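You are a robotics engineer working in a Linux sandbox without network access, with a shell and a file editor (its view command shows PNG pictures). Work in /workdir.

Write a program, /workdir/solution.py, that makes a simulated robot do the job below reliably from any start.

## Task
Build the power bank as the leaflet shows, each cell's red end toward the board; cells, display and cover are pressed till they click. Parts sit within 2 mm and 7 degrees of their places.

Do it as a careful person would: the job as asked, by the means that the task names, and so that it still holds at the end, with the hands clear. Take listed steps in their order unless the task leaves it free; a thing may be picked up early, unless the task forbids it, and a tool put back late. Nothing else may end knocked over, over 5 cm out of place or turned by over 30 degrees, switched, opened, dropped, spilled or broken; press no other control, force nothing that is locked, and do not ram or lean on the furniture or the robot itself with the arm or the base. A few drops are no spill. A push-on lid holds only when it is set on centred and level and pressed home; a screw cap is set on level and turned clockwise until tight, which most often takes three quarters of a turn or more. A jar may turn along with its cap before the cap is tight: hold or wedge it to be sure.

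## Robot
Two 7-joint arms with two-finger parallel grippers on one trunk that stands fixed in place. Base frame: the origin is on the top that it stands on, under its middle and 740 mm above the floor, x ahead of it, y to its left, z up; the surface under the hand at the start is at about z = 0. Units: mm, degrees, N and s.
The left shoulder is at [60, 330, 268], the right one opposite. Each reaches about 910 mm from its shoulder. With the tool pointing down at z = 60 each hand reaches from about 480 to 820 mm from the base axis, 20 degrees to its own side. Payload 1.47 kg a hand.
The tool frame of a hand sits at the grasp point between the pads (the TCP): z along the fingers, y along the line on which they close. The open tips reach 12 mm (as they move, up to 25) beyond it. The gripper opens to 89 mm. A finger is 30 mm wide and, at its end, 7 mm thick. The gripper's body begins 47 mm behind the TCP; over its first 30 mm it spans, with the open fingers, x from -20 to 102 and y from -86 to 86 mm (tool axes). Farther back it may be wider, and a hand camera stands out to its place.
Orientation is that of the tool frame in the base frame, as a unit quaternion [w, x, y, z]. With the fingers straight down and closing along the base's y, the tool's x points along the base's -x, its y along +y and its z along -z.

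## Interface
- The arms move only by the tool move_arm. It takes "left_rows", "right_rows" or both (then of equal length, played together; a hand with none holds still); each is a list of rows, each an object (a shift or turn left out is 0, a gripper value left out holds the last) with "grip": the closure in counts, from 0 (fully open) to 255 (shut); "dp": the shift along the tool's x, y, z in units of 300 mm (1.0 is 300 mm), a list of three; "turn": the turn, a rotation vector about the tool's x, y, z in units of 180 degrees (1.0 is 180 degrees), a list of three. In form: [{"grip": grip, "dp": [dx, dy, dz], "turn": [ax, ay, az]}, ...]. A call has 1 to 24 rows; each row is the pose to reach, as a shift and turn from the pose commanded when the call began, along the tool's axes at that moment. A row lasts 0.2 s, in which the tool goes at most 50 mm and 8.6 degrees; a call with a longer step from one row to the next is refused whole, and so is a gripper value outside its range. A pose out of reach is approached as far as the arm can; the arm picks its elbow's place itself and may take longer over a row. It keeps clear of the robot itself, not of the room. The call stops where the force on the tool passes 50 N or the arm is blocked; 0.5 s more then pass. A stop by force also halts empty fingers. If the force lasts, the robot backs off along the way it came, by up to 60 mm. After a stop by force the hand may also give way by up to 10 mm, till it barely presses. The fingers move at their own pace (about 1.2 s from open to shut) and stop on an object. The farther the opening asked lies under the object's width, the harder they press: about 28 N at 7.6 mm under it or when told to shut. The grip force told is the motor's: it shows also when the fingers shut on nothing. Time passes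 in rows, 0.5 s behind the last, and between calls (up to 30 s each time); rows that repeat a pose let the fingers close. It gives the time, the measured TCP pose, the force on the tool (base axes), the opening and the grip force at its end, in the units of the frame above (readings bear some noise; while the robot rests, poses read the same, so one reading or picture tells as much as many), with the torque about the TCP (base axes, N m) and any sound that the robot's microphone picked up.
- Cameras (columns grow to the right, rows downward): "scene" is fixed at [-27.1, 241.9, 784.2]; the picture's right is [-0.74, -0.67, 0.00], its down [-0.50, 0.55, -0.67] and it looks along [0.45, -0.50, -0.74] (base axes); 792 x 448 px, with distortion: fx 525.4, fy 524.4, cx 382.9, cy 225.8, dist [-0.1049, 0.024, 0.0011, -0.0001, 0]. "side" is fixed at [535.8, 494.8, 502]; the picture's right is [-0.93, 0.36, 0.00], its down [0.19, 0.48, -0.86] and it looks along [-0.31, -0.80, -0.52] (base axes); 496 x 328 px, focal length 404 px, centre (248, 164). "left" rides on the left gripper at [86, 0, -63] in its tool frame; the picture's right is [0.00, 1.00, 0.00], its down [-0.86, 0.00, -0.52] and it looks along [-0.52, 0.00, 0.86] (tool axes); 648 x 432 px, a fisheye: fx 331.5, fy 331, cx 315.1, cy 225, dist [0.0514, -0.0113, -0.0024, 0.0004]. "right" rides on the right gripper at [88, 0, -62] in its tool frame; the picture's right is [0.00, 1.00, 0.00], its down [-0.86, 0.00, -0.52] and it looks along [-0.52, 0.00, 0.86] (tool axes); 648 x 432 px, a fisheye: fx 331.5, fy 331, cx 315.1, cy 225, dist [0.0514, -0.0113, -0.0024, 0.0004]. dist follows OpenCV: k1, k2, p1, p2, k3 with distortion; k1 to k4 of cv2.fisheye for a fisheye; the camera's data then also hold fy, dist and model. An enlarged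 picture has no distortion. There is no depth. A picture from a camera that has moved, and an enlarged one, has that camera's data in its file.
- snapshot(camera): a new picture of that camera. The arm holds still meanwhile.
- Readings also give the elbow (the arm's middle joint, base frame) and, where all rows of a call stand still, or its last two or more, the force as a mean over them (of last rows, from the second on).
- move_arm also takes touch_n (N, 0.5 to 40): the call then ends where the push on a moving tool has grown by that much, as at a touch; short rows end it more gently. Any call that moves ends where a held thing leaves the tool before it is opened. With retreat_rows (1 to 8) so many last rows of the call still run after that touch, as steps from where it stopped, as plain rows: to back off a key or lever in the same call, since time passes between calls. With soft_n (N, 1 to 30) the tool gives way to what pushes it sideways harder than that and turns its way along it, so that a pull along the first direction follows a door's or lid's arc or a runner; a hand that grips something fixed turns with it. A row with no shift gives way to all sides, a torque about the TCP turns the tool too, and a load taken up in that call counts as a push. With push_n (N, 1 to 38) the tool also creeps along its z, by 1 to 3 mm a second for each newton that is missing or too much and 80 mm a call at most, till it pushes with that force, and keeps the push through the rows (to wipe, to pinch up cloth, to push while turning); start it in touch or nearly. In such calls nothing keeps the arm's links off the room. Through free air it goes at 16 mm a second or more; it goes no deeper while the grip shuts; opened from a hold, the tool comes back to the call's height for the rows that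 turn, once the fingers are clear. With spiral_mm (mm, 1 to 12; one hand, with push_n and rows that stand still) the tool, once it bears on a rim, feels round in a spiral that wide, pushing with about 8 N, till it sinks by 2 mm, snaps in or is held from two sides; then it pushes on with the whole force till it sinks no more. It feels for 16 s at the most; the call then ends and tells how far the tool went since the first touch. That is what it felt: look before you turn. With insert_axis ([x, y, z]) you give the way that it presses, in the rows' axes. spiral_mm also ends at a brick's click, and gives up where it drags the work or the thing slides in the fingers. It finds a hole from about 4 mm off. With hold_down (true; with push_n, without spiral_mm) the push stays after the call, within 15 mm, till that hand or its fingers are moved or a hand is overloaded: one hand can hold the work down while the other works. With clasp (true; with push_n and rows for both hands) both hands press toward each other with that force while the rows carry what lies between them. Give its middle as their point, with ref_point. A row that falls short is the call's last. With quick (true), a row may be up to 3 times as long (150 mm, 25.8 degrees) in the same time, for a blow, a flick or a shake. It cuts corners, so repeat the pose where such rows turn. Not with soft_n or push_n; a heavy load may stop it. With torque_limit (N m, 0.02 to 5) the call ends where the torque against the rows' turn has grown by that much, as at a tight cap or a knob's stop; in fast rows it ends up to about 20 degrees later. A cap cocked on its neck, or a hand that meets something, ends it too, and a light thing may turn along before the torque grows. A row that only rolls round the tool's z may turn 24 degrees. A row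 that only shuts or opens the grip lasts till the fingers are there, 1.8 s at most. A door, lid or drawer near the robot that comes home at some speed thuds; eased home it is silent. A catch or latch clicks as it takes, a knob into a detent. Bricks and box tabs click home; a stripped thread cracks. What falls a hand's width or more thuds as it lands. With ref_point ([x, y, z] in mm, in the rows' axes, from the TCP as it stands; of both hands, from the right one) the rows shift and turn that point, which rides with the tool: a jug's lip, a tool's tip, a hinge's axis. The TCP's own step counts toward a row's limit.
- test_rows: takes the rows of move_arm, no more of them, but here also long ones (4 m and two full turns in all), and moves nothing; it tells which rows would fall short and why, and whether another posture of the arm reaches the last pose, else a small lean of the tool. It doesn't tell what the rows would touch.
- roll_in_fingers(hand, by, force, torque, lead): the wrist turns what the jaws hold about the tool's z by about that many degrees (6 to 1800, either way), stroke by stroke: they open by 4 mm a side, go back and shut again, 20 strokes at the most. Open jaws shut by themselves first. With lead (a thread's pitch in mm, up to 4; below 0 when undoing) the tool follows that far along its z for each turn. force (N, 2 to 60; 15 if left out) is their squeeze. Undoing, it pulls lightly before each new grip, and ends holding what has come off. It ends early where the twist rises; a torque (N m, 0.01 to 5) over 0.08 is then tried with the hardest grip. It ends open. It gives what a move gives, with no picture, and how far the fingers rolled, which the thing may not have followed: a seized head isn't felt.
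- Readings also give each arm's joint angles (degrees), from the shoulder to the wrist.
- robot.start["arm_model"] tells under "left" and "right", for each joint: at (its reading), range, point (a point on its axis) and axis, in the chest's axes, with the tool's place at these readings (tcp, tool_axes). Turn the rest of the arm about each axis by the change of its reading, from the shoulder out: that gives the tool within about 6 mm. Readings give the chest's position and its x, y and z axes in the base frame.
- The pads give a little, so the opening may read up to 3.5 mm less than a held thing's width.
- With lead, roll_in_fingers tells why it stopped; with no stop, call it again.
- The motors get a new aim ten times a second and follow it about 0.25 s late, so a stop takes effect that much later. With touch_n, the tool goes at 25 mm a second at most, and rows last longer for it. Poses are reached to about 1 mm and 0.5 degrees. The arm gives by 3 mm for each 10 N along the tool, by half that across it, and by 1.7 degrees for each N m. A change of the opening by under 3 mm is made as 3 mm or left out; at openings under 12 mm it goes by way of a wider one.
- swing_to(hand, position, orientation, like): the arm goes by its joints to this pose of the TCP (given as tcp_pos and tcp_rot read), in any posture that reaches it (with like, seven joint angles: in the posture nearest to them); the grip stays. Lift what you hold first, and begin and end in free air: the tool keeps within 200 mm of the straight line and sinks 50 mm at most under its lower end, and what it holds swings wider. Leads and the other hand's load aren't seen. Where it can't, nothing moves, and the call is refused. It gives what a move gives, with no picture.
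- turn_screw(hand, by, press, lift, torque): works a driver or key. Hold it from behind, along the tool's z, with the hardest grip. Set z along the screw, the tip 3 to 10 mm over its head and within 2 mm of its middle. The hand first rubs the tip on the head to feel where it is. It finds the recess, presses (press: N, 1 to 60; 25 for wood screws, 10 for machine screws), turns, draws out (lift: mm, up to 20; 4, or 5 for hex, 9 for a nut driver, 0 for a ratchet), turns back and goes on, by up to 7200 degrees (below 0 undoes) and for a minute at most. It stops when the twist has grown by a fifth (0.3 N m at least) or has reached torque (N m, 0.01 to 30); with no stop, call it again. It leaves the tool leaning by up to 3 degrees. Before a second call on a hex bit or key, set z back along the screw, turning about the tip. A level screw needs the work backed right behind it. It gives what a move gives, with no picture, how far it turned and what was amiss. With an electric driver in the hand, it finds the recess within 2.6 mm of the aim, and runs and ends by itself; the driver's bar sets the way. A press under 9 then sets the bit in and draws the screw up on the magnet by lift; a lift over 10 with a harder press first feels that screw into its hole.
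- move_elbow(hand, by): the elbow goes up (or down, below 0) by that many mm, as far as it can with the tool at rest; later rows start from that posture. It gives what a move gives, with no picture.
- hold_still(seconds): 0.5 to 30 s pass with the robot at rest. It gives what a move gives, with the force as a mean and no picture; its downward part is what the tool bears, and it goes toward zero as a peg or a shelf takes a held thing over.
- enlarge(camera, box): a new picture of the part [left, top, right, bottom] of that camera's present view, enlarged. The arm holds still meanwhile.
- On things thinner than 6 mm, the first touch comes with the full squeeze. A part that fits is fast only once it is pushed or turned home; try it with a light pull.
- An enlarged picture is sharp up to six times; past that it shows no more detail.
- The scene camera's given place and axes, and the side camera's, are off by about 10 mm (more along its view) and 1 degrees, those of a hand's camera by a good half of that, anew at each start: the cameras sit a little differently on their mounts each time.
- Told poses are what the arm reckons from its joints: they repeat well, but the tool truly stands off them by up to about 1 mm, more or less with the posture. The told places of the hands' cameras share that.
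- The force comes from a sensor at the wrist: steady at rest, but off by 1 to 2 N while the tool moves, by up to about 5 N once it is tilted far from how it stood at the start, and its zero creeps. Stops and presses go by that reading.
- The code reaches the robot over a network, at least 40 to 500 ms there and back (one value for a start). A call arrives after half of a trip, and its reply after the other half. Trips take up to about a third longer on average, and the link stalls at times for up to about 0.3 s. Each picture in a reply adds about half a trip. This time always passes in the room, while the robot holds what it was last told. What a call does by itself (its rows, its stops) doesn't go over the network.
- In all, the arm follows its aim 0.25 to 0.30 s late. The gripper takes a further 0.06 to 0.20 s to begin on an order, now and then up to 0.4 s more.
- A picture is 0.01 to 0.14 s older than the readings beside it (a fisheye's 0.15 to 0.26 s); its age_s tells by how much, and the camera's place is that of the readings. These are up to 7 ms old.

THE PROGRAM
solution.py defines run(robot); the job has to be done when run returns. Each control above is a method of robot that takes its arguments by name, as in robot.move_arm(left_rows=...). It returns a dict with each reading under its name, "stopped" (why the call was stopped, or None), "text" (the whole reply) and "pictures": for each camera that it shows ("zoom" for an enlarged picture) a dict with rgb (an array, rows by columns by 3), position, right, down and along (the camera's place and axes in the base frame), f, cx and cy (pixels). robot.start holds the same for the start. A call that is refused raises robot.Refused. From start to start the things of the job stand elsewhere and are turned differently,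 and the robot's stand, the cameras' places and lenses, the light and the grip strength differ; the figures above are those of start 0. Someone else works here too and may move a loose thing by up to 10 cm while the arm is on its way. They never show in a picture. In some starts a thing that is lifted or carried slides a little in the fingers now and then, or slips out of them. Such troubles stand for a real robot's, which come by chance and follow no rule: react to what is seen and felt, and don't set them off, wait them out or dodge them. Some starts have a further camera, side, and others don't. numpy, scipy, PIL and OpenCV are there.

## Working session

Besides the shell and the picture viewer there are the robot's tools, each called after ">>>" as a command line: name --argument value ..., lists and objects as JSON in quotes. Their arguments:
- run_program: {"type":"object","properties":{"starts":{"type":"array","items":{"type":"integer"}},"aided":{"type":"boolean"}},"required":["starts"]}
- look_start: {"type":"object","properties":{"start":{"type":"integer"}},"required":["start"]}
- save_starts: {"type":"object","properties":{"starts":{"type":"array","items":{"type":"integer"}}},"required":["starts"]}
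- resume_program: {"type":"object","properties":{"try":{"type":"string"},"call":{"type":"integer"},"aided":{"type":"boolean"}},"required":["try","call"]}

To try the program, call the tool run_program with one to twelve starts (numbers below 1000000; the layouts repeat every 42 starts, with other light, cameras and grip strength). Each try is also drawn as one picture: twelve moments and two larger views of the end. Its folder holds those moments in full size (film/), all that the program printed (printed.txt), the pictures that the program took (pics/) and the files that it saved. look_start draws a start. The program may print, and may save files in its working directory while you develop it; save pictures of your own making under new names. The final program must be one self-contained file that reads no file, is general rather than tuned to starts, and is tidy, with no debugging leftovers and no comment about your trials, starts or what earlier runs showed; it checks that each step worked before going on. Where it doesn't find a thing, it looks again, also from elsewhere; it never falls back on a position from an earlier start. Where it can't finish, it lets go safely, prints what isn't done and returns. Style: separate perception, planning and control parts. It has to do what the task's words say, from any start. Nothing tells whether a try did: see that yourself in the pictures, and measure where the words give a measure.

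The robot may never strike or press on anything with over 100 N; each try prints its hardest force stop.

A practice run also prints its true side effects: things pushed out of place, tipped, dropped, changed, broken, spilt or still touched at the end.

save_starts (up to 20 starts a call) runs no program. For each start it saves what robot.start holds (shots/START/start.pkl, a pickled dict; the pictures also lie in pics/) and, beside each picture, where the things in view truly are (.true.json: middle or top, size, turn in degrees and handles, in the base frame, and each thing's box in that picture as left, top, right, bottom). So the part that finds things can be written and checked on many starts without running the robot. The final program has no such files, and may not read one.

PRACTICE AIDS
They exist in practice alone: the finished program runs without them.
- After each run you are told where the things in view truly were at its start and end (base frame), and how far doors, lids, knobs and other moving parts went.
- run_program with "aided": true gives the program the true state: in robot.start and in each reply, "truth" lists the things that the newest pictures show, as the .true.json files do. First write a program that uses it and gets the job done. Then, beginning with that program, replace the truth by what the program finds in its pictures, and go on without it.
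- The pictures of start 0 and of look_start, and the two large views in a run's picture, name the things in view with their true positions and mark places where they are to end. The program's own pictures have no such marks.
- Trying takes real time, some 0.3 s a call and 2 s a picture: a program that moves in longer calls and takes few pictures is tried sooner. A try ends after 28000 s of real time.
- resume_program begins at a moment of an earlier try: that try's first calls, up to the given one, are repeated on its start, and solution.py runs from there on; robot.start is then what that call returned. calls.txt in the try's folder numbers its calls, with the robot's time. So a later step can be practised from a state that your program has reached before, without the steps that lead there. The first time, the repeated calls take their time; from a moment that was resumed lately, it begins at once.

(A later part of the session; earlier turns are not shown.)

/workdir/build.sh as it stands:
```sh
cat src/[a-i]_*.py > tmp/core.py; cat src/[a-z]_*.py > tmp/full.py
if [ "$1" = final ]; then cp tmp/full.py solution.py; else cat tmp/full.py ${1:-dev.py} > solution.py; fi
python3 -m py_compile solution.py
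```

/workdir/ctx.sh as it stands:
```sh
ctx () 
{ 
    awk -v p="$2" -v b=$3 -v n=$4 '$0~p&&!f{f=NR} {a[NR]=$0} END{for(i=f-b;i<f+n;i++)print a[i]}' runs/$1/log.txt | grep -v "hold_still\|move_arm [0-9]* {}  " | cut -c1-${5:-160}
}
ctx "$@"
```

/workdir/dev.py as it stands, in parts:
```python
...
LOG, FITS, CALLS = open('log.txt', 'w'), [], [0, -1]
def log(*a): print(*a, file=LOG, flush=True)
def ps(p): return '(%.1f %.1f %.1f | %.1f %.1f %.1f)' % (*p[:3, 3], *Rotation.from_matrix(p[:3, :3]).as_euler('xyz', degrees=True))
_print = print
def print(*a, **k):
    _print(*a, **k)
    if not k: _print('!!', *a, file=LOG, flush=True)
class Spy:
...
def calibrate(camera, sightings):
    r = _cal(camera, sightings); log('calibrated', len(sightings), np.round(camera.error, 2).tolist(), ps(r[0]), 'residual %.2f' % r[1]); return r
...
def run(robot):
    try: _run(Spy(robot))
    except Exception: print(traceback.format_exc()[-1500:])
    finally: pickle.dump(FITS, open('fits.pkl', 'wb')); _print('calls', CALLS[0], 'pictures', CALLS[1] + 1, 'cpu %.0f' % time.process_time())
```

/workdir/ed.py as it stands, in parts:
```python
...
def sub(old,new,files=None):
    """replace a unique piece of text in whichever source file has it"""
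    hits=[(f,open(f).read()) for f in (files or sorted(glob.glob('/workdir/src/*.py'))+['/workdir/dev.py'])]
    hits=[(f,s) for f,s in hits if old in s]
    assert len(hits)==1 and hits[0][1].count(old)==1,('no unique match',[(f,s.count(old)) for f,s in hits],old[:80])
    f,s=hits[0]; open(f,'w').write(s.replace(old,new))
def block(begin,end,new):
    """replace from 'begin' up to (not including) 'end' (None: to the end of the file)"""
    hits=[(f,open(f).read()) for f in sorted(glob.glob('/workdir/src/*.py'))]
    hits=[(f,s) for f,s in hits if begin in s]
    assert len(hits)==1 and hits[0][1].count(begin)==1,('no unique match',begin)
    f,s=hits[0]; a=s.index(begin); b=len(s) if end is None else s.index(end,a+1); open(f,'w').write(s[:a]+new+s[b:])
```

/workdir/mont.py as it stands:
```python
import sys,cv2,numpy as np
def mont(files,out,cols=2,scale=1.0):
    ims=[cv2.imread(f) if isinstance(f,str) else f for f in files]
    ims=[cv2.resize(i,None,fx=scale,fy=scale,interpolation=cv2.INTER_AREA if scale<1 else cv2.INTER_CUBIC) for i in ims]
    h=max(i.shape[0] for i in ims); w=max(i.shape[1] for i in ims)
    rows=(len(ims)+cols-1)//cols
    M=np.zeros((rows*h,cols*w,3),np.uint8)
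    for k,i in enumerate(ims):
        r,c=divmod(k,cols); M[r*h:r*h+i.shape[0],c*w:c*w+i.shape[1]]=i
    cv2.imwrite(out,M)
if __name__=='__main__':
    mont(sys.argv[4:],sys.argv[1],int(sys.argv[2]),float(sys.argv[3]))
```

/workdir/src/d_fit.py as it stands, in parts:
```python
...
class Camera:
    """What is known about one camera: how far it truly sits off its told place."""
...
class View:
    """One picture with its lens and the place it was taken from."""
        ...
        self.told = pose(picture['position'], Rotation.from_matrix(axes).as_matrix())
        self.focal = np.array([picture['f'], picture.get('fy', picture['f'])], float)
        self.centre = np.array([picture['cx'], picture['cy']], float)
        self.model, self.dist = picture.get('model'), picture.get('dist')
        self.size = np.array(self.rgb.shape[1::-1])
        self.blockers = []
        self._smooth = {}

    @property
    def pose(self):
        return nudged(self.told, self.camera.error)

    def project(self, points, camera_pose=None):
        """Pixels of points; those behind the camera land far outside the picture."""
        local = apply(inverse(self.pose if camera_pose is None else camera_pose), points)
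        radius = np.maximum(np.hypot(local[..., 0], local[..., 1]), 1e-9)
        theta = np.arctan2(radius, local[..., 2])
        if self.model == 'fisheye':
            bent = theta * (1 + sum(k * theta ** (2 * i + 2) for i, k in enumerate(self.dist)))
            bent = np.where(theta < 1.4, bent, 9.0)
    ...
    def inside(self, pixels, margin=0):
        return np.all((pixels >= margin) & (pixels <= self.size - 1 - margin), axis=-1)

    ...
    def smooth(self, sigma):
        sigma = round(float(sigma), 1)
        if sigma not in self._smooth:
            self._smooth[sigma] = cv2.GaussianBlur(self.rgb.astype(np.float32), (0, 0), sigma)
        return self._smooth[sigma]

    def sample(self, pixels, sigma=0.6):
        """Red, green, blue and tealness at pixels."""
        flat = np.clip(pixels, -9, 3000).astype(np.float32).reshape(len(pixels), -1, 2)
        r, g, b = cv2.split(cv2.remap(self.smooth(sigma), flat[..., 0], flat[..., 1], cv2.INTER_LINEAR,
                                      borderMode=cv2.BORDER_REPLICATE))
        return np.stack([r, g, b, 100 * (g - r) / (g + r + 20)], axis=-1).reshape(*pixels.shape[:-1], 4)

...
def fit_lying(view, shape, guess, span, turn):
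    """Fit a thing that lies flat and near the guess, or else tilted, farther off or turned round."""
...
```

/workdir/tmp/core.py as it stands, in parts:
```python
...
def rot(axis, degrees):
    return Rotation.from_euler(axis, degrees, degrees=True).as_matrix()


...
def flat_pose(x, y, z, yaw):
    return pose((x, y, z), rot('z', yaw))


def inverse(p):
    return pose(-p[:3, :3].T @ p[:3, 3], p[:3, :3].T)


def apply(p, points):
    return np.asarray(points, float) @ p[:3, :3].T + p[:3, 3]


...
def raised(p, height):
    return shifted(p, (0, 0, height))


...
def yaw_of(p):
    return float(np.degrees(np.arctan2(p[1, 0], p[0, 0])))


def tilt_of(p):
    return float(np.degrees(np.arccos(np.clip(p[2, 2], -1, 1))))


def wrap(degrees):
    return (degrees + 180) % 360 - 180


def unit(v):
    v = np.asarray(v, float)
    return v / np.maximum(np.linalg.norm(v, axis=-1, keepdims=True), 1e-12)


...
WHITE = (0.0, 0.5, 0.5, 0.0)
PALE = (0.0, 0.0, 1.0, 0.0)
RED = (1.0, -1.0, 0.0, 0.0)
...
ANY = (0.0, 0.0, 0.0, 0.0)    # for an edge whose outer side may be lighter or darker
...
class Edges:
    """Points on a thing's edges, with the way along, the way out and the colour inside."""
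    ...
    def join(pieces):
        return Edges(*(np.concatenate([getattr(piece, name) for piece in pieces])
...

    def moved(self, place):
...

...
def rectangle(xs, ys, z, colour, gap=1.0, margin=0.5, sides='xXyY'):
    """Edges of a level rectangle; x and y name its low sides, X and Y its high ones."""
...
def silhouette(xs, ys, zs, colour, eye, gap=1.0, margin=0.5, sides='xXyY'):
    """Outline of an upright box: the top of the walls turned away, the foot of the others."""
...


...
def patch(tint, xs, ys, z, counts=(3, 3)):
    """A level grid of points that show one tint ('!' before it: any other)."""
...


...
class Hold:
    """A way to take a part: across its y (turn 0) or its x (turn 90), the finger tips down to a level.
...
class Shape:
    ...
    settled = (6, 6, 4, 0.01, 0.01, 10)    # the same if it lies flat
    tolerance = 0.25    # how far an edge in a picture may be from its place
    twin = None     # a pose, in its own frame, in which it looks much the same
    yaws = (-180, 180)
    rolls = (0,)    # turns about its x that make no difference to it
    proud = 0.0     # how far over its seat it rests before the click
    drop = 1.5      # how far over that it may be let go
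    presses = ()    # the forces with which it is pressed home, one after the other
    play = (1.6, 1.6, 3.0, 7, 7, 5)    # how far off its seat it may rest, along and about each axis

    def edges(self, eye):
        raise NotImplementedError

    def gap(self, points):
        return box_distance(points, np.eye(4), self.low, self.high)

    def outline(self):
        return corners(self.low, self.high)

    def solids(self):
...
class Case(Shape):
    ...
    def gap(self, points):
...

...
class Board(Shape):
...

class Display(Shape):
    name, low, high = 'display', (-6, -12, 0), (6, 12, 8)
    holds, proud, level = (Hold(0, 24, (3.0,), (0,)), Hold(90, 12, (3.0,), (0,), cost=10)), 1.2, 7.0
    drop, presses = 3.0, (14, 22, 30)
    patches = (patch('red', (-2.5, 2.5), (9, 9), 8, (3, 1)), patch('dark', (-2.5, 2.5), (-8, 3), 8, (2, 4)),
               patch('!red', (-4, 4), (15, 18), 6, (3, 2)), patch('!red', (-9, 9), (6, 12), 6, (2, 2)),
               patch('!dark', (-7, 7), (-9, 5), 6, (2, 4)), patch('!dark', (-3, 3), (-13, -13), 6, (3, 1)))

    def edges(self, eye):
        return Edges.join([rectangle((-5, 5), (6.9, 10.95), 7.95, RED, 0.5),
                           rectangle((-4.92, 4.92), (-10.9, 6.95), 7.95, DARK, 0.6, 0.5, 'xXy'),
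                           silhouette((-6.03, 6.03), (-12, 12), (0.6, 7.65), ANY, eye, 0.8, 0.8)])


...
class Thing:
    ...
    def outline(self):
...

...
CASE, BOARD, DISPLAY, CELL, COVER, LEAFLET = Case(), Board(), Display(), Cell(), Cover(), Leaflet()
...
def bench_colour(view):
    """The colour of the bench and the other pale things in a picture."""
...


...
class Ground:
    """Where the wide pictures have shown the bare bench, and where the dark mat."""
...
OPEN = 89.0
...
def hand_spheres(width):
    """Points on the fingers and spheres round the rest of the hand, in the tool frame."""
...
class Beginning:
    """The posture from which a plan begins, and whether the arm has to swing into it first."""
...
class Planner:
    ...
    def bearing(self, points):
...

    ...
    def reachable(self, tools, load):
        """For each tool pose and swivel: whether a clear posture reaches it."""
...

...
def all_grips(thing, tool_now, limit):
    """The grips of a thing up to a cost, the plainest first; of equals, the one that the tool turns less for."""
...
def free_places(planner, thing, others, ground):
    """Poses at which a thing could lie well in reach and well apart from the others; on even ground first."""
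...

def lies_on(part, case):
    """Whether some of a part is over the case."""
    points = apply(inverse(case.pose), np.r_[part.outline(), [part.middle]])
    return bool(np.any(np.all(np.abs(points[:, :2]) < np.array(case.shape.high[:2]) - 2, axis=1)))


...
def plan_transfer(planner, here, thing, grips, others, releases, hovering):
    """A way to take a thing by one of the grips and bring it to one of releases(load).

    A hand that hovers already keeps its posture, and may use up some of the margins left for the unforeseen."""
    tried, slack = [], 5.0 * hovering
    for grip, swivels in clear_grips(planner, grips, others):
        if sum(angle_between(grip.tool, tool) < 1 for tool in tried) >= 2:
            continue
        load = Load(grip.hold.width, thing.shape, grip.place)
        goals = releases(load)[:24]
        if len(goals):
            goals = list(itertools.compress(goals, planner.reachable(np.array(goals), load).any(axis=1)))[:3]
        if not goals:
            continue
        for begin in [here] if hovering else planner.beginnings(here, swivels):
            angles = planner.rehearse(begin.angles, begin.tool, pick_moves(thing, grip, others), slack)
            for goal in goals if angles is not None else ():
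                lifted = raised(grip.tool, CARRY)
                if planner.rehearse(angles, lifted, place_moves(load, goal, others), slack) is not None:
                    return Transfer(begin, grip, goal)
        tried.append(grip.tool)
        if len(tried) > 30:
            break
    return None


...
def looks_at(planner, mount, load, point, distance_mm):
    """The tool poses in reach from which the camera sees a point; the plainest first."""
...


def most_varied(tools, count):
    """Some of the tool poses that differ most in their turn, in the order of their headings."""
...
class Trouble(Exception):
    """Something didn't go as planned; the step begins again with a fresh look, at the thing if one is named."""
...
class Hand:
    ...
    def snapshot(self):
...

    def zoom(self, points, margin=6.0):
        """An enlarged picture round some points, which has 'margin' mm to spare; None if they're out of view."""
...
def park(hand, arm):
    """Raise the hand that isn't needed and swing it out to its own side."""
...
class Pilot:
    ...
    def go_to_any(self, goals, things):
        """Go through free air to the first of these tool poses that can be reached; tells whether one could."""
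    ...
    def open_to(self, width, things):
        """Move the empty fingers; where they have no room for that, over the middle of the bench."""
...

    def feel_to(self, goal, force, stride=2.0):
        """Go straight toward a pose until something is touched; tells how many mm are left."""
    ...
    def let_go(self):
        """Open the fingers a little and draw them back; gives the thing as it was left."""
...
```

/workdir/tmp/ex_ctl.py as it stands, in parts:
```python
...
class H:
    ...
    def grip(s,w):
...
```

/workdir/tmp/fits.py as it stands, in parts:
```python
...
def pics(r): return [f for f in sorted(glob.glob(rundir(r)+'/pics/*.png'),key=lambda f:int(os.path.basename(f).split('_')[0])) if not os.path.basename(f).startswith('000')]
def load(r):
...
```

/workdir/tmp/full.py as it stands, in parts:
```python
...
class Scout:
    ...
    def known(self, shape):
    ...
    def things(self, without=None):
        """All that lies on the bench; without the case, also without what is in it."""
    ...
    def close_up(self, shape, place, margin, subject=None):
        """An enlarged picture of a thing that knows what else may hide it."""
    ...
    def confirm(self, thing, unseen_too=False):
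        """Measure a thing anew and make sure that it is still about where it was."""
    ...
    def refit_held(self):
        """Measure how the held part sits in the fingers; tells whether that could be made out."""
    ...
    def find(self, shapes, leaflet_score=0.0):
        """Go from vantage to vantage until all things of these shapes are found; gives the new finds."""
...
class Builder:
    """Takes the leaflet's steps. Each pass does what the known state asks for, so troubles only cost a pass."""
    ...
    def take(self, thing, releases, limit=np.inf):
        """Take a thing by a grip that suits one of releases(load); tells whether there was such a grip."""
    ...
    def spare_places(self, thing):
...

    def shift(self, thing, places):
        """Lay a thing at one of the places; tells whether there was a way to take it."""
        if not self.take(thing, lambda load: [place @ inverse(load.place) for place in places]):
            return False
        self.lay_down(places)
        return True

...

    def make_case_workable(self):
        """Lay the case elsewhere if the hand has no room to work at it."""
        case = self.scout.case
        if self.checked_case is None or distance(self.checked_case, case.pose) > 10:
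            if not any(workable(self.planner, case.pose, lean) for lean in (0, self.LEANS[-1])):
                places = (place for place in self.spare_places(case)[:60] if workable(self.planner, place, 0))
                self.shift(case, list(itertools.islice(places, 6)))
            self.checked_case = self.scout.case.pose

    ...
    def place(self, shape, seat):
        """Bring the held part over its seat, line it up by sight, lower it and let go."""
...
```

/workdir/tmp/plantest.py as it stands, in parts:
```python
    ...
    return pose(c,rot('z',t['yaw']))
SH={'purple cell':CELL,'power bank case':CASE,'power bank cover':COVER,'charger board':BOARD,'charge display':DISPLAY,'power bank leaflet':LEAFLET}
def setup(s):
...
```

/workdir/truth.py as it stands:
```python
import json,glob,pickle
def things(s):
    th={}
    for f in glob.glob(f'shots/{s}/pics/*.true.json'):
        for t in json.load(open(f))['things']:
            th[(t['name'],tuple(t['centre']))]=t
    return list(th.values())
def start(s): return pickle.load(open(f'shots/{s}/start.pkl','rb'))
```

```bash
cd /workdir && grep -n "!!" runs/030_start0/log.txt runs/030_start12/log.txt runs/030_start15/log.txt; bash ctx.sh 030_start0 "slipped" 22 30 | cut -c1-190
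```

```text
runs/030_start0/log.txt:156:!! display: the display slipped out of the fingers
runs/030_start0/log.txt:886:!! display: not found: display
runs/030_start0/log.txt:1204:!! display: there is no way to take the display
runs/030_start0/log.txt:1611:!! display: there is no way to take the display
runs/030_start0/log.txt:2022:!! display: there is no way to take the display
runs/030_start0/log.txt:2025:!! Not built in: display, cell, cell, cell, cell, cover
runs/030_start12/log.txt:247:!! cell: stopped in row 6 (right hand): the arm was blocked; the commanded pose is now the measured one
runs/030_start12/log.txt:530:!! The power bank is built.
runs/030_start15/log.txt:75:!! board: the views of the case disagree
runs/030_start15/log.txt:415:!! cell: the cell slipped out of the fingers
runs/030_start15/log.txt:607:!! The power bank is built.
rests_on board [-0.1  0.1  2.1  1.6  2.   0.3] True
< place 1.8s 
rests_on board [-0.1  0.1  2.1  1.6  2.   0.3] True
> press_home board(213.7 -228.5 10.6 | -0.0 0.1 34.7)
< press_home 0.0s 
> fetch display
> plan display(404.1 86.4 10.7 | 0.0 0.0 -74.5)
< plan 0.5s cost 12 open 35.0 swing False (404.6 84.6 42.2 | -180.0 20.0 -74.5)
  #93 move_arm 1 {} grip 155 [ 224.8 -220.    84.6] w 34.8 F [ 0.4 -0.7 -0.2]    
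  fit p31 refit display span 3 q 1.00 n 212 (404.2 87.2 10.4 | 0.0 0.0 -74.6) d [-0.7  0.4 -0.3 -0.   0.  -0.1]
> plan display(404.2 87.2 10.4 | 0.0 0.0 -74.6)
< plan 0.2s cost 12 open 35.0 swing False (404.7 85.3 41.9 | -180.0 20.0 -74.6)
  #99 move_arm 9 {'touch_n': 4.0}  [404.3  85.   41.6] w 34.8 F [ 0.3 -0.9  0.1]   [  9  31  38 122   0  23 115] 
  #100 move_arm 1 {} grip 212 [404.4  84.7  42. ] w 24.0 F [ 0.5 -0.5 -0.2]    
< fetch 0.9s 
> place display
!! display: the display slipped out of the fingers
> review
  #103 move_arm 1 {} grip 0 [294.3 -96.7  66.2] w 88.8 F [ 0.8 -0.4 -0.1]    
> sweep
  snapshot p32 (305.7 -102.6 110.9 | -179.6 0.2 -25.5)
  fit p33 scan display span 8 q 0.34 n 212 (242.4 -204.3 7.0 | -0.0 0.0 33.0) d [-2.6  1.1  0.  -0.   0.  12. ]
  fit p33 scan display span 8 q 0.38 n 212 (241.8 -205.0 6.3 | -2.5 1.4 35.1) d [-3.4  0.7 -0.7 -2.7  1.1 14.2]
  fit p33 scan display span 12 q 0.34 n 212 (242.4 -204.3 7.0 | -0.0 0.0 33.0) d [-2.6  1.1  0.  -0.   0.  12. ]
  fit p33 scan display span 12 q 0.38 n 212 (241.8 -205.0 6.3 | -2.5 1.4 35.1) d [-3.4  0.7 -0.7 -2.7  1.1 14.2]
  fit p34 scan display span 8 q 0.29 n 212 (249.0 -210.3 9.4 | 0.0 -0.0 -146.9) d [-1.6 -1.   2.4  0.  -0.   6.8]
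  fit p34 scan display span 8 q 0.32 n 212 (246.5 -212.1 6.4 | 1.7 -1.5 -145.4) d [ 1.4 -0.5 -0.6  1.8 -1.4  8.4]
  fit p34 scan display span 12 q 0.29 n 212 (249.0 -210.3 9.4 | 0.0 -0.0 -146.9) d [-1.6 -1.   2.4  0.  -0.   6.8]
  fit p34 scan display span 12 q 0.32 n 212 (246.5 -212.1 6.4 | 1.7 -1.5 -145.4) d [ 1.4 -0.5 -0.6  1.8 -1.4  8.4]
  fit p35 scan display span 8 q 0.28 n 212 (305.1 -174.8 13.0 | 0.0 -0.0 -146.3) d [-1.8  1.4  6.   0.  -0.  -1.2]
  fit p35 scan display span 8 q 0.25 n 212 (305.6 -173.1 15.2 | -5.9 0.6 -150.0) d [-3.1  0.4  8.2 -5.8  0.8 -5. ]
  fit p35 scan display span 12 q 0.28 n 212 (305.1 -174.8 13.0 | 0.0 -0.0 -146.3) d [-1.8  1.4  6.   0.  -0.  -1.2]
  fit p35 scan display span 12 q 0.25 n 212 (305.6 -173.1 15.2 | -5.9 0.6 -150.0) d [-3.1  0.4  8.2 -5.8  0.8 -5. ]
  fit p37 scan display span 8 q 0.35 n 212 (241.8 -204.5 6.3 | -0.0 0.0 33.2) d [ 0.8 -1.3 -0.7 -0.   0.   3.4]
  fit p37 scan display span 8 q 0.37 n 212 (241.7 -204.9 6.2 | -2.5 1.4 35.1) d [ 0.5 -1.6 -0.8 -2.5  1.3  5.4]
  fit p37 scan display span 12 q 0.35 n 212 (241.8 -204.5 6.3 | -0.0 0.0 33.2) d [ 0.8 -1.3 -0.7 -0.   0.   3.4]
  fit p37 scan display span 12 q 0.37 n 212 (241.7 -204.9 6.2 | -2.5 1.4 35.1) d [ 0.5 -1.6 -0.8 -2.5  1.3  5.4]
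  fit p38 scan display span 8 q 0.27 n 188 (295.3 -181.6 -7.3 | 0.0 0.0 -145.8) d [  7.4   1.  -14.3   0.    0.   -0.8]
  fit p38 scan display span 8 q 0.38 n 196 (298.7 -181.2 -1.0 | 9.6 -9.2 -143.1) d [ 4.4  2.5 -8.   9.7 -9.   2.7]
  fit p38 scan display span 12 q 0.27 n 188 (295.3 -181.6 -7.3 | 0.0 0.0 -145.8) d [  7.4   1.  -14.3   0.    0.   -0.8]
  fit p38 scan display span 12 q 0.38 n 196 (298.7 -181.2 -1.0 | 9.6 -9.2 -143.1) d [ 4.4  2.5 -8.   9.7 -9.   2.7]
  fit p39 scan display span 8 q 0.32 n 208 (296.5 -166.9 8.0 | -0.0 0.0 33.7) d [-0.5 -1.   1.  -0.   0.   4. ]
  fit p39 scan display span 8 q 0.36 n 212 (297.0 -167.2 8.8 | -3.0 2.3 35.1) d [-0.2 -1.4  1.8 -3.1  2.2  5.4]
  fit p39 scan display span 12 q 0.32 n 208 (296.5 -166.9 8.0 | -0.0 0.0 33.7) d [-0.5 -1.   1.  -0.   0.   4. ]
```

```bash
cd /workdir && sed -n '140,160p' runs/030_start0/log.txt | cut -c1-200; grep -n "#10[0-9] " runs/030_start0/log.txt | cut -c1-200; python3 tmp/fits.py full 030_start0 31 32 36; ls runs/030_start0/pics | sed -n '30,45p'
```

```text
> plan display(404.1 86.4 10.7 | 0.0 0.0 -74.5)
< plan 0.5s cost 12 open 35.0 swing False (404.6 84.6 42.2 | -180.0 20.0 -74.5)
  #93 move_arm 1 {} grip 155 [ 224.8 -220.    84.6] w 34.8 F [ 0.4 -0.7 -0.2]    
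  #94 move_arm 10 {}  [378.6  19.   91.5] w 34.8 F [ 0.4 -0.4  0. ]   [ -1  14  44 131  10  35 121] 
  #95 move_arm 2 {}  [410.3  66.6  94.6] w 34.8 F [ 0.5 -0.6 -0.1]    
  #96 hold_still 0 {}  [410.2  66.   94.6] w 34.8 F [ 0.4 -0.5 -0.3]    
  fit p31 refit display span 3 q 1.00 n 212 (404.2 87.2 10.4 | 0.0 0.0 -74.6) d [-0.7  0.4 -0.3 -0.   0.  -0.1]
> plan display(404.2 87.2 10.4 | 0.0 0.0 -74.6)
< plan 0.2s cost 12 open 35.0 swing False (404.7 85.3 41.9 | -180.0 20.0 -74.6)
  #98 move_arm 4 {}  [406.4  78.6  62.7] w 34.8 F [ 0.6 -0.8 -0.3]    
  #99 move_arm 9 {'touch_n': 4.0}  [404.3  85.   41.6] w 34.8 F [ 0.3 -0.9  0.1]   [  9  31  38 122   0  23 115] 
  #100 move_arm 1 {} grip 212 [404.4  84.7  42. ] w 24.0 F [ 0.5 -0.5 -0.2]    
  #101 move_arm 3 {}  [404.6  85.1  63.8] w 24.0 F [ 0.5 -0.6 -0.4]    
< fetch 0.9s 
> place display
  #102 move_arm 10 {}  [294.2 -96.7  66.3] w 14.9 F [ 0.7 -0.5 -0.2]  stopped in row 10 (right hand): the held thing left the tool [-22  -8  64 150  22  43  34] 
!! display: the display slipped out of the fingers
> review
  #103 move_arm 1 {} grip 0 [294.3 -96.7  66.2] w 88.8 F [ 0.8 -0.4 -0.1]    
  #104 move_arm 3 {}  [ 305.4 -102.9  111. ] w 88.8 F [ 0.  -0.2  0.1]    
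> sweep
151:  #100 move_arm 1 {} grip 212 [404.4  84.7  42. ] w 24.0 F [ 0.5 -0.5 -0.2]    
152:  #101 move_arm 3 {}  [404.6  85.1  63.8] w 24.0 F [ 0.5 -0.6 -0.4]    
155:  #102 move_arm 10 {}  [294.2 -96.7  66.3] w 14.9 F [ 0.7 -0.5 -0.2]  stopped in row 10 (right hand): the held thing left the tool [-22  -8  64 150  22  43  34] 
158:  #103 move_arm 1 {} grip 0 [294.3 -96.7  66.2] w 88.8 F [ 0.8 -0.4 -0.1]    
159:  #104 move_arm 3 {}  [ 305.4 -102.9  111. ] w 88.8 F [ 0.  -0.2  0.1]    
161:  #105 hold_still 0 {}  [ 305.7 -102.6  110.9] w 88.8 F [ 0.2 -0.3  0. ]    
057_zoom.png
060_zoom.json
060_zoom.png
065_right.json
065_right.png
066_zoom.json
066_zoom.png
067_zoom.json
067_zoom.png
068_zoom.json
068_zoom.png
070_zoom.json
070_zoom.png
071_zoom.json
071_zoom.png
072_zoom.json
```

View /workdir/tmp/a.png

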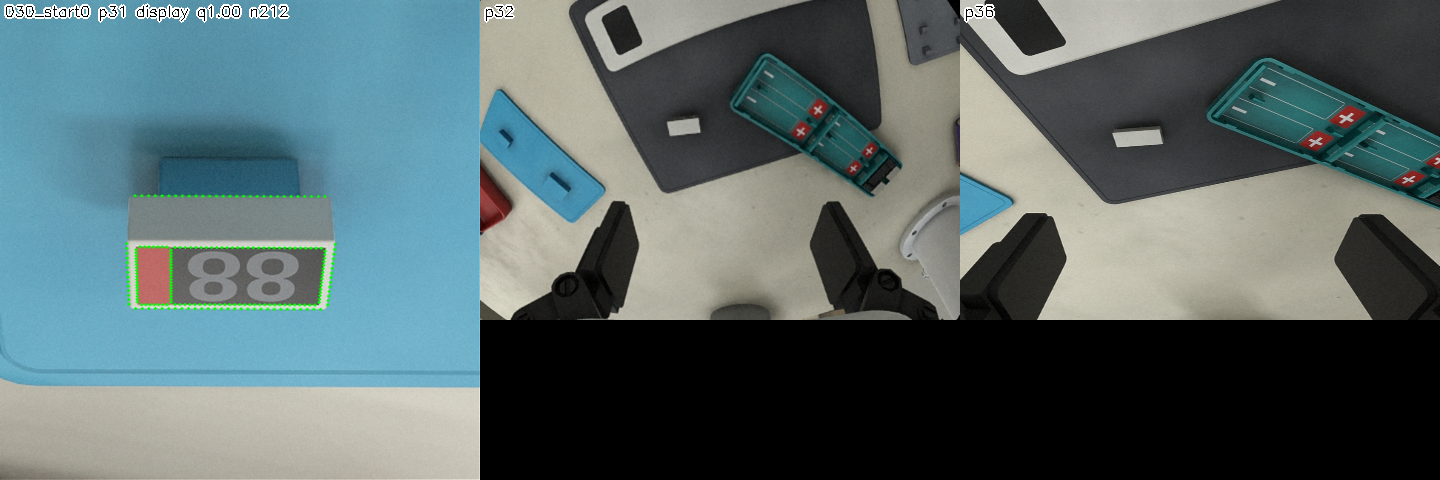

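```bash
cd /workdir && cat > tmp/c1.py <<'EOF'
import sys; sys.path.insert(0,'.'); sys.path.insert(0,'tmp')
from fits import *
for r in sorted(glob.glob('runs/030_*')+glob.glob('runs/029_*')+glob.glob('runs/027_*')+glob.glob('runs/024_*')):
    try: F=load(r)
    except Exception as e: continue
    fs=[f for f in F if f['shape']=='cover' and f['q']>0.7 and f['who']=='scan']
    if not fs: continue
    f=fs[0]
    P=pics(r)
    # the wide snapshot before it
    k=f['call']
    while 'right' not in P[k]: k-=1
    import json
    meta=json.load(open(P[k][:-4]+'.json')); cam=Camera(); cam.error=f['error']
    v=View(dict(meta,rgb=cv2.imread(P[k])[...,::-1]),cam)
    b=bench_colour(v)
    pts=apply(f['pose'],patch('',(-40,75),(-14,14),13,(12,4))[1]); px=v.project(pts); px=px[v.inside(px,3)]
    c=np.median(v.sample(px)[:,:3],axis=0)
    im=v.smooth(0.5); m=np.abs(im/b-1).max(-1)<0.15
    ch=(im[...,2]/b[2]-im[...,0]/b[0])/(im[...,2]/b[2]+im[...,0]/b[0])
    n=c/b
    print(r[5:],'bench',b.round(),'cover',c.round(),'ratio',n,'chroma %.3f'%((n[2]-n[0])/(n[2]+n[0])),'bench chroma pct',np.percentile(ch[m],(5,25,50,75,95)).round(3).tolist())
EOF
OMP_NUM_THREADS=1 python3 tmp/c1.py
```

```text
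024_start1 bench [179. 175. 159.] cover [182. 182. 171.] ratio [1.02 1.04 1.07] chroma 0.023 bench chroma pct [-0.03, -0.017, -0.009, -0.001, 0.025]
024_start4 bench [168. 164. 157.] cover [174. 173. 173.] ratio [1.04 1.05 1.1 ] chroma 0.030 bench chroma pct [-0.019, -0.01, -0.003, 0.01, 0.031]
024_start5 bench [204. 184. 163.] cover [180. 167. 154.] ratio [0.89 0.91 0.95] chroma 0.035 bench chroma pct [-0.019, -0.008, -0.001, 0.005, 0.034]
024_start6 bench [251. 244. 229.] cover [254. 254. 253.] ratio [1.01 1.04 1.11] chroma 0.044 bench chroma pct [-0.023, -0.007, 0.009, 0.028, 0.045]
024_start7 bench [220. 210. 191.] cover [227. 219. 206.] ratio [1.03 1.04 1.08] chroma 0.024 bench chroma pct [-0.027, -0.013, -0.005, 0.007, 0.027]
024_start8 bench [171. 171. 159.] cover [186. 188. 181.] ratio [1.09 1.1  1.14] chroma 0.022 bench chroma pct [-0.023, -0.017, -0.008, 0.012, 0.019]
027_start13 bench [182. 176. 159.] cover [196. 192. 180.] ratio [1.08 1.09 1.13] chroma 0.026 bench chroma pct [-0.025, -0.018, -0.006, 0.012, 0.022]
027_start14 bench [207. 194. 177.] cover [226. 216. 202.] ratio [1.09 1.11 1.14] chroma 0.022 bench chroma pct [-0.025, -0.017, -0.005, 0.012, 0.022]
027_start16 bench [146. 158. 153.] cover [144. 158. 158.] ratio [0.99 1.   1.04] chroma 0.025 bench chroma pct [-0.024, -0.012, -0.006, 0.011, 0.024]
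027_start5 bench [185. 167. 148.] cover [164. 152. 140.] ratio [0.89 0.91 0.95] chroma 0.034 bench chroma pct [-0.019, -0.008, -0.001, 0.005, 0.033]
027_start6 bench [228. 222. 208.] cover [241. 239. 233.] ratio [1.06 1.08 1.12] chroma 0.028 bench chroma pct [-0.023, -0.009, -0.003, 0.003, 0.026]
027_start9 bench [188. 182. 160.] cover [195. 192. 175.] ratio [1.04 1.06 1.09] chroma 0.028 bench chroma pct [-0.02, -0.014, -0.005, 0.005, 0.027]
029_start17 bench [206. 196. 175.] cover [223. 216. 200.] ratio [1.08 1.1  1.15] chroma 0.029 bench chroma pct [-0.014, -0.009, -0.004, 0.015, 0.029]
029_start21 bench [148. 150. 147.] cover [149. 153. 158.] ratio [1.   1.02 1.07] chroma 0.032 bench chroma pct [-0.042, -0.004, 0.003, 0.01, 0.031]
029_start22 bench [197. 187. 169.] cover [204. 197. 183.] ratio [1.04 1.06 1.09] chroma 0.023 bench chroma pct [-0.024, -0.014, -0.007, -0.001, 0.023]
029_start26 bench [203. 196. 175.] cover [223. 220. 209.] ratio [1.1  1.13 1.19] chroma 0.039 bench chroma pct [-0.013, -0.006, 0.001, 0.007, 0.02]
029_start30 bench [189. 188. 173.] cover [210. 212. 203.] ratio [1.11 1.13 1.17] chroma 0.028 bench chroma pct [-0.02, -0.012, -0.005, 0.002, 0.024]
029_start31 bench [161. 156. 144.] cover [144. 140. 136.] ratio [0.89 0.9  0.94] chroma 0.029 bench chroma pct [-0.016, -0.008, -0.002, 0.003, 0.02]
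030_start0 bench [172. 168. 152.] cover [173. 173. 165.] ratio [1.01 1.03 1.09] chroma 0.038 bench chroma pct [-0.033, -0.002, 0.005, 0.013, 0.038]
030_start10 bench [201. 188. 170.] cover [183. 174. 163.] ratio [0.91 0.92 0.96] chroma 0.026 bench chroma pct [-0.018, -0.013, -0.008, 0.016, 0.03]
030_start11 bench [193. 189. 172.] cover [209. 208. 197.] ratio [1.08 1.1  1.14] chroma 0.027 bench chroma pct [-0.02, -0.011, -0.003, 0.006, 0.03]
030_start12 bench [190. 193. 182.] cover [201. 207. 205.] ratio [1.06 1.07 1.13] chroma 0.031 bench chroma pct [-0.018, -0.008, -0.0, 0.017, 0.033]
030_start15 bench [196. 185. 164.] cover [191. 184. 171.] ratio [0.97 1.   1.04] chroma 0.035 bench chroma pct [-0.017, -0.008, -0.001, 0.005, 0.034]
030_start18 bench [185. 172. 152.] cover [188. 177. 163.] ratio [1.02 1.03 1.08] chroma 0.028 bench chroma pct [-0.019, -0.01, -0.003, 0.003, 0.029]
030_start2 bench [190. 178. 164.] cover [196. 187. 178.] ratio [1.03 1.05 1.08] chroma 0.024 bench chroma pct [-0.02, -0.015, -0.006, 0.014, 0.024]
030_start3 bench [199. 188. 170.] cover [183. 178. 168.] ratio [0.92 0.95 0.98] chroma 0.033 bench chroma pct [-0.026, -0.008, -0.001, 0.008, 0.032]/workdir/tmp/c1.py:20: RuntimeWarning: invalid value encountered in divide
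  ch=(im[...,2]/b[2]-im[...,0]/b[0])/(im[...,2]/b[2]+im[...,0]/b[0])
```

```bash
cd /workdir && cat ed.py && cp -r src tmp/src_e46 && cat > tmp/e47.py <<'EOF'
from ed import *
sub('''    play = (1.6, 1.6, 3.0, 7, 7, 5)    # how far off its seat it may rest, along and about each axis
''','''    play = (1.6, 1.6, 3.0, 7, 7, 5)    # how far off its seat it may rest, along and about each axis
    fallen = ()     # its shapes when it has fallen on another face
    tips = ()       # of such a shape: turns about its y from which it tips onto a face nearer to the upright
''')
sub('''    @property
    def middle(self):
        return (np.array(self.low) + self.high) / 2
''','''    def tipped(self):
        """The poses, over a place on the bench, from which it is left to tip."""
        turned = [pose(rotation=rot('y', angle)) for angle in self.tips]
        return [raised(place, self.drop - apply(place, self.outline())[:, 2].min()) for place in turned]

    @property
    def middle(self):
        return (np.array(self.low) + self.high) / 2
''')
sub('''class Display(Shape):
    name, low, high = 'display', (-6, -12, 0), (6, 12, 8)
''','''class DisplayOnFace(Shape):
    """A plain white block."""
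    name, low, high = 'display', (-6, -12, 0), (6, 12, 8)
    holds, tips, yaws = (Hold(0, 24, (2.2, 3.0), (0, 2, -2), pitch=60),), (74, -74, 68, -68), (-90, 90)
    patches = (patch('white', (-2, 2), (-8, 8), 8, (2, 5)), patch('!white', (-13, 13), (-8, 8), 8, (2, 3)),
               patch('!white', (-3, 3), (-18, 18), 8, (2, 2)))

    def edges(self, eye):
        (x, y, z), top = self.high, self.high[2] - 0.2
        ridges = rectangle((0.2 - x, x - 0.2), (0.2 - y, y - 0.2), top, WHITE, 0.8, 0.8)
        steep = np.sum(unit(eye - ridges.points) * ridges.out, axis=1) > 0.2
        return Edges.join([ridges[steep], silhouette((-x, x), (-y, y), (0.4, z - 0.35), ANY, eye, 0.8, 0.8)])


class DisplayOnSide(DisplayOnFace):
    """Its face is toward -x."""
    low, high, patches = (-4, -12, 0), (4, 12, 12), ()
    holds, tips = (Hold(0, 24, (4.0,), (0, -1.5), pitch=60),), (66, 56)

    def edges(self, eye):
        face = rectangle((-4.92, 4.92), (-10.9, 10.9), 3.95, NOT_WHITE, 0.6).moved(pose((0, 0, 6), rot('y', -90)))
        return Edges.join([super().edges(eye), face[:len(face) * (unit(eye)[0] < -0.2)]])


class Display(Shape):
    name, low, high = 'display', (-6, -12, 0), (6, 12, 8)
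    fallen = (DisplayOnFace(), DisplayOnSide())
''')
sub('''PALE = (0.0''','''NOT_WHITE = (0.0, -0.5, -0.5, 0.0)
PALE = (0.0''')
sub('''def lies_on(part, case):''','''def set_down_poses(load, places, clearance):
    """The tool poses that bring the held part to one of the places and leave the hand so high over the bench."""
    tools, spheres = np.reshape(places, (-1, 4, 4)) @ inverse(load.place), hand_spheres(load.width)
    return tools[np.min(tools[:, 2, :3] @ spheres[:, :3].T + tools[:, 2, 3:] - spheres[:, 3], axis=1) > clearance]


def lies_on(part, case):''')
block('''    def shift(self, thing, places):''','''    def make_case_workable(self):''','''    def take_for(self, thing, places):
        return self.take(thing, lambda load: set_down_poses(load, places, 1.2))

    def shift(self, thing, places):
        """Lay a thing at one of the places; tells whether there was a way to take it."""
        if not self.take_for(thing, places):
            return False
        self.lay_down(places)
        return True

    def put_aside(self):
        self.lay_down(self.spare_places(self.pilot.carried))

    def lay_down(self, places):
        thing = self.set_down(places)
        self.scout.loose.append(thing)
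        self.scout.confirm(thing)

    def set_down(self, places):
        """Lower the held thing at one of the places until it touches, and let go."""
        pilot, scout = self.pilot, self.scout
        scout.refit_held()
        stops = [raised(tool, 30) for tool in set_down_poses(pilot.held, places, -9)[:24]]
        if not pilot.go_to_any(stops, scout.things()):
            raise Trouble(f'there is no place for the {pilot.held.shape.name}')
        pilot.feel_to(raised(self.hand.pose, -35), 4.0)
        return pilot.let_go()

    def tip_over(self, part):
        """Turn a fallen part onto its next face. If the hand can't lean so far there, lay it across the arm first."""
        places, name = self.spare_places(part), part.shape.name
        tipped = [place @ tip for place in places for tip in part.shape.tipped()]
        if self.take_for(part, tipped):
            raise Trouble(f'the {name} lay on a wrong face and was tipped over', self.set_down(tipped))
        outward = [place for place in places if abs(wrap(yaw_of(place) - self.planner.bearing(place[:3, 3]))) < 25]
        if not self.shift(part, outward):
            self.failed_grips.clear()
            raise Trouble(f'there is no way to turn the {name} over', part, 3)

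''')
EOF
PYTHONPATH=. python3 tmp/e47.py && sh build.sh && cat tmp/dev_t.py | head -40; cat runs/030_start2/calls.txt | sed -n '1,5p'; grep -n "fetch board\|fetch display" -A3 runs/030_start2/log.txt | cut -c1-150
```

```text
import glob
def sub(old,new,files=None):
    """replace a unique piece of text in whichever source file has it"""
    hits=[(f,open(f).read()) for f in (files or sorted(glob.glob('/workdir/src/*.py'))+['/workdir/dev.py'])]
    hits=[(f,s) for f,s in hits if old in s]
    assert len(hits)==1 and hits[0][1].count(old)==1,('no unique match',[(f,s.count(old)) for f,s in hits],old[:80])
    f,s=hits[0]; open(f,'w').write(s.replace(old,new))
def block(begin,end,new):
    """replace from 'begin' up to (not including) 'end' (None: to the end of the file)"""
    hits=[(f,open(f).read()) for f in sorted(glob.glob('/workdir/src/*.py'))]
    hits=[(f,s) for f,s in hits if begin in s]
    assert len(hits)==1 and hits[0][1].count(begin)==1,('no unique match',begin)
    f,s=hits[0]; a=s.index(begin); b=len(s) if end is None else s.index(end,a+1); open(f,'w').write(s[:a]+new+s[b:])

def run(robot):
    np.set_printoptions(precision=1, suppress=True, linewidth=200)
    hand = Hand(robot, 'right')
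    import pickle; arm = Arm(robot.start if 'arm_model' in robot.start else pickle.load(open('/workdir/shots/6/start.pkl','rb')), 'right')
    P = Planner(arm, Room(arm.shoulder, np.array([60, 330, 268.])))
    for up in (50, 25):
        for k in (0, 2, 0, 1, 0, 3, 2, 0):
            hand.run(straight_path(hand.pose, raised(P.hub, up)))
            a = hand.angles.copy()
            hand.swing(P.hub, P.hub_postures[k])
            print(up, a[[0, 2]], '->', hand.angles[[0, 2]], 'want', P.hub_postures[k][[0, 2]], hand.pose[:3, 3], hand.stopped)
1 0.1 s snapshot
2 0.4 s snapshot
3 5.3 s move_arm
4 8.1 s move_arm
5 10.8 s move_arm
99:> fetch board
100-> plan board(291.0 55.2 9.5 | -0.0 0.0 -106.6)
101-< plan 0.2s cost 0 open 47.0 swing False (292.1 59.0 36.3 | -180.0 -0.0 73.4)
102-  #64 move_arm 1 {} grip 120 [ 367.6 -187.7  319.7] w 47.2 F [-0.1 -0.1 -0.1]    
--
145:> fetch display
146-> plan display(361.6 33.9 9.7 | 0.0 -0.0 -106.7)
147-< plan 0.2s cost 0 open 35.0 swing True (361.6 33.9 37.5 | -180.0 -0.0 -106.7)
148-  #89 move_arm 10 {}  [335.4 -50.5 150.5] w 40.0 F [-0.1  0.1  0.2]   [ 18 -10  27 140   6  48  -5] 
```

```bash
cd /workdir && cat > tmp/dev_x.py <<'EOF'

# ---- experiment: overturn the display and the board, take pictures
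TRUTH = {}
class Spy2(Spy):
    def __getattr__(s, n):
        f = Spy.__getattr__(s, n)
        def g(**k):
            r = f(**k)
            for t in r.get('truth') or []: TRUTH[t['name']] = t
            return r
        return g
def tr(name):
    t = TRUTH.get(name); log('TRUTH', t and {k: v for k, v in t.items() if k != 'box'}); return t
def pictures(b, point, shapes, name, n=4):
    s = b.scout; b.pilot.open_to(OPEN, s.things()); point = np.r_[point[:2], 8]; best = None
    for tool in most_varied(looks_at(b.planner, b.hand.mount, b.pilot.load, point, 190)[:18], n):
        if b.pilot.go_to_any([tool], s.things()):
            b.hand.snapshot(); b.hand.zoom([point], 105); t = tr(name)
            for shape, yaw in shapes:
                g = flat_pose(*t['centre'][:2], 1.5, yaw)
                close = s.close_up(shape, g, 18); f = fit_lying(close, shape, g, 8, 12)
                sc = f.count * (2 * f.quality - 1); log('   =>', type(shape).__name__, 'q %.2f n %d sc %.0f' % (f.quality, f.count, sc), ps(f.pose))
                if best is None or sc > best[0]: best = (sc, Thing(shape, f.pose))
    return best and best[1]
def tip(b, part):
    try: b.tip_over(part)
    except Trouble as t:
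        print(t); return t.thing
def axis_yaw(p): return np.degrees(np.arctan2(p[1, 1], p[0, 1])) - 90
def experiment(robot):
    b = Builder(robot); park(b.spare, b.spare_arm); s = b.scout
    s.find([CASE]); s.calibrate(); b.calibrated = True; s.find(s.SHAPES, 0.45)
    s.ground.plain[1] = False; _add = Ground.add
    FACE, SIDE = Display.fallen
    d = s.known(DISPLAY)[0]
    b.shift(d, [p for p in b.spare_places(d) if abs(wrap(yaw_of(p) - b.planner.bearing(p[:3, 3]))) < 25])
    d = s.known(DISPLAY)[0]
    Display.holds, Display.tips, Display.drop = FACE.holds, FACE.tips, 1.5
    t = tip(b, d); y = axis_yaw(t.pose)
    d = pictures(b, t.middle, [(FACE, y), (SIDE, y), (SIDE, y + 180)], 'charge display')
    d.pose = d.pose @ flat_pose(0, 0, 0, 180); d.shape.edges = DisplayOnFace.edges.__get__(d.shape)
    s.loose.append(d); t = tip(b, d); y = axis_yaw(t.pose); del d.shape.edges
    d = pictures(b, t.middle, [(FACE, y), (SIDE, y), (SIDE, y + 180)], 'charge display')
    s.loose.append(d)
    o = s.known(BOARD)[0]
    b.shift(o, [p for p in b.spare_places(o) if abs(wrap(yaw_of(p) - b.planner.bearing(p[:3, 3]))) < 25])
    o = s.known(BOARD)[0]
    Board.holds, Board.tips, Board.drop = (Hold(0, 36, (2.2,), (9, -9), pitch=60),), (110, -110), 9
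    t = tip(b, o); y = axis_yaw(t.pose)
    pictures(b, t.middle, [(BOARD, y)], 'charger board')
def run(robot):
    try: experiment(Spy2(robot))
    except Exception: print(traceback.format_exc()[-1500:])
    finally: pickle.dump(FITS, open('fits.pkl', 'wb')); _print('calls', CALLS[0], 'pictures', CALLS[1] + 1, 'cpu %.0f' % time.process_time())
EOF
cat dev.py tmp/dev_x.py > tmp/dev_t.py && sh build.sh tmp/dev_t.py && echo ok
```

```text
ok
```

>>> run_program --starts '[2]' --aided true

```text
start 2: the program ran to its end; ended at 122 s after 84 calls; force stops 0; side effects: none; picture: runs/031_start2/film.png
truly, at the start (base frame, mm): power bank case middle [321.0, -113.0, 9.0], turned 161.0 degrees; charger board middle [291.0, 56.0, 14.0], turned -107.0 degrees; purple cell middle [411.0, -276.0, 9.0], turned 163.0 degrees; purple cell middle [386.0, -414.0, 11.0], turned -98.0 degrees; purple cell middle [215.0, -235.0, 9.0], turned -117.0 degrees; purple cell middle [220.0, -339.0, 9.0], turned 163.0 degrees; charge display middle [361.0, 34.0, 14.0], turned -107.0 degrees; power bank cover middle [473.0, -152.0, 10.0], turned -88.0 degrees; cell mat middle [421.0, -345.0, 4.0], turned -87.0 degrees; power bank leaflet middle [653.0, -140.0, 133.0], turned -90.0 degrees; black work mat middle [423.0, -154.0, 2.0], turned -88.0 degrees; small parts mat middle [323.0, 46.0, 5.0], turned -107.0 degrees; scrap tray middle [399.0, 213.0, 11.0], turned -90.0 degrees
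truly, at the end (base frame, mm): power bank case middle [321.0, -113.0, 9.0], turned 161.0 degrees; charger board middle [291.0, 56.0, 14.0], turned -107.0 degrees; purple cell middle [411.0, -276.0, 9.0], turned 163.0 degrees; purple cell middle [386.0, -414.0, 11.0], turned -98.0 degrees; purple cell middle [215.0, -235.0, 9.0], turned -117.0 degrees; purple cell middle [220.0, -339.0, 9.0], turned 163.0 degrees; charge display middle [341.0, -11.0, 4.0], turned 74.0 degrees; power bank cover middle [473.0, -152.0, 10.0], turned -88.0 degrees; small parts mat middle [323.0, 46.0, 5.0], turned -107.0 degrees; black work mat middle [423.0, -154.0, 2.0], turned -88.0 degrees; scrap tray middle [399.0, 213.0, 11.0], turned -90.0 degrees; power bank leaflet middle [653.0, -140.0, 133.0], turned -90.0 degrees; cell mat middle [421.0, -345.0, 4.0], turned -87.0 degrees; phone cover middle [369.0, 398.0, 29.0], turned -90.0 degrees; blue battery middle [429.0, 590.0, 14.0], turned -90.0 degrees; green parts mat middle [389.0, 590.0, 5.0], turned -90.0 degrees
Traceback (most recent call last):
  File "solution.py", line 2207, in run
    try: experiment(Spy2(robot))
         ~~~~~~~~~~^^^^^^^^^^^^^
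  File "solution.py", line 2194, in experiment
    t = tip(b, d); y = axis_yaw(t.pose)
  File "solution.py", line 2181, in tip
    try: b.tip_over(part)
         ~~~~~~~~~~^^^^^^
  File "solution.py", line 1979, in tip_over
    if self.take_for(part, tipped):
       ~~~~~~~~~~~~~^^^^^^^^^^^^^^
  File "solution.py", line 1948, in take_for
    return self.take(thing, lambda load: set_down_poses(load, places, 1.2))
           ~~~~~~~~~^^^^^^^^^^^^^^^^^^^^^^^^^^^^^^^^^^^^^^^^^^^^^^^^^^^^^^^
  File "solution.py", line 1904, in take
    plan = self.plan(thing, releases, limit)
  File "solution.py", line 2139, in g
    r = f(s, *a, **k); log('<', name, '%.1fs' % (time.process_time() - t), show(s, a, r)); return r
  File "solution.py", line 1898, in plan
    return plan_transfer(self.planner, self.pilot.here, thing, grips, self.scout.things(thing), releases, hovering)
  File "solution.py", line 1343, in plan_transfer
    if not goals:
           ^^^^^
ValueError: The truth value of an empty array is ambiguous. Use `array.size > 0` to check that an array is not empty.

calls 84 pictures 34 cpu 14
```

```bash
cd /workdir && cat > tmp/e48.py <<'EOF'
from ed import *
sub('''        goals = releases(load)[:24]
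        if len(goals):
            goals = list(itertools.compress(goals, planner.reachable(np.array(goals), load).any(axis=1)))[:3]
        if not goals:
            continue
''','''        goals = np.array(releases(load)[:24])
        goals = goals[planner.reachable(goals, load).any(axis=1)][:3] if len(goals) else goals
        if not len(goals):
            continue
''')
EOF
PYTHONPATH=. python3 tmp/e48.py && sh build.sh tmp/dev_t.py && cat > tmp/w6.py <<'EOF'
import sys; sys.path.insert(0,'tmp')
from plantest import *
class G:
    def evenness(s,p): return 1
d,P,T=setup(2); here=Beginning(P.hub_postures[0],P.hub); oth=[x for n in ('case','cover','cell') for x in T[n]]
Board.holds, Board.tips, Board.drop = (Hold(0, 36, (2.2,), (9, -9), pitch=60),), (110, -110), 9
for sh in (*Display.fallen,BOARD):
  for x,y in ((340,-10),(330,-200),(420,0)):
    out=[]; t=time.time()
    for yaw in (0,45,90,135,180,-135,-90,-45)[:8 if sh is Display.fallen[1] else 4]:
        th=Thing(sh,flat_pose(x,y,0,yaw)); o=[q for q in oth if q.gap(th.middle)>40]; places=free_places(P,th,o,G()); tipped=[p@k for p in places for k in sh.tipped()]
        p=plan_transfer(P,here,th,all_grips(th,P.hub,np.inf),o,lambda l:set_down_poses(l,tipped,1.2),False)
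        out.append('%d:'%yaw+('-' if p is None else '%.0f>%.0f'%(180-tilt_of(p.grip.tool),180-tilt_of(p.release))))
    print(type(sh).__name__,x,y,out,'%.0fs'%(time.time()-t),flush=True)
EOF
OMP_NUM_THREADS=1 timeout 500 python3 tmp/w6.py
```

```text
DisplayOnFace 340 -10 ['0:50>18', '45:50>18', '90:50>18', '135:50>18'] 6s
DisplayOnFace 330 -200 ['0:50>18', '45:50>18', '90:50>18', '135:50>18'] 8s
DisplayOnFace 420 0 ['0:-', '45:60>14', '90:50>18', '135:50>18'] 17s
DisplayOnSide 340 -10 ['0:40>16', '45:40>16', '90:40>16', '135:40>16', '180:40>16', '-135:40>16', '-90:40>16', '-45:40>16'] 6s
DisplayOnSide 330 -200 ['0:-', '45:-', '90:40>16', '135:40>16', '180:50>6', '-135:40>16', '-90:40>16', '-45:40>16'] 11s
DisplayOnSide 420 0 ['0:40>16', '45:60>6', '90:40>16', '135:40>16', '180:40>16', '-135:40>16', '-90:40>16', '-45:40>16'] 12s
Board 340 -10 ['0:-', '45:-', '90:-', '135:-'] 2s
Board 330 -200 ['0:-', '45:-', '90:-', '135:-'] 2s
Board 420 0 ['0:-', '45:-', '90:-', '135:-'] 2s
```

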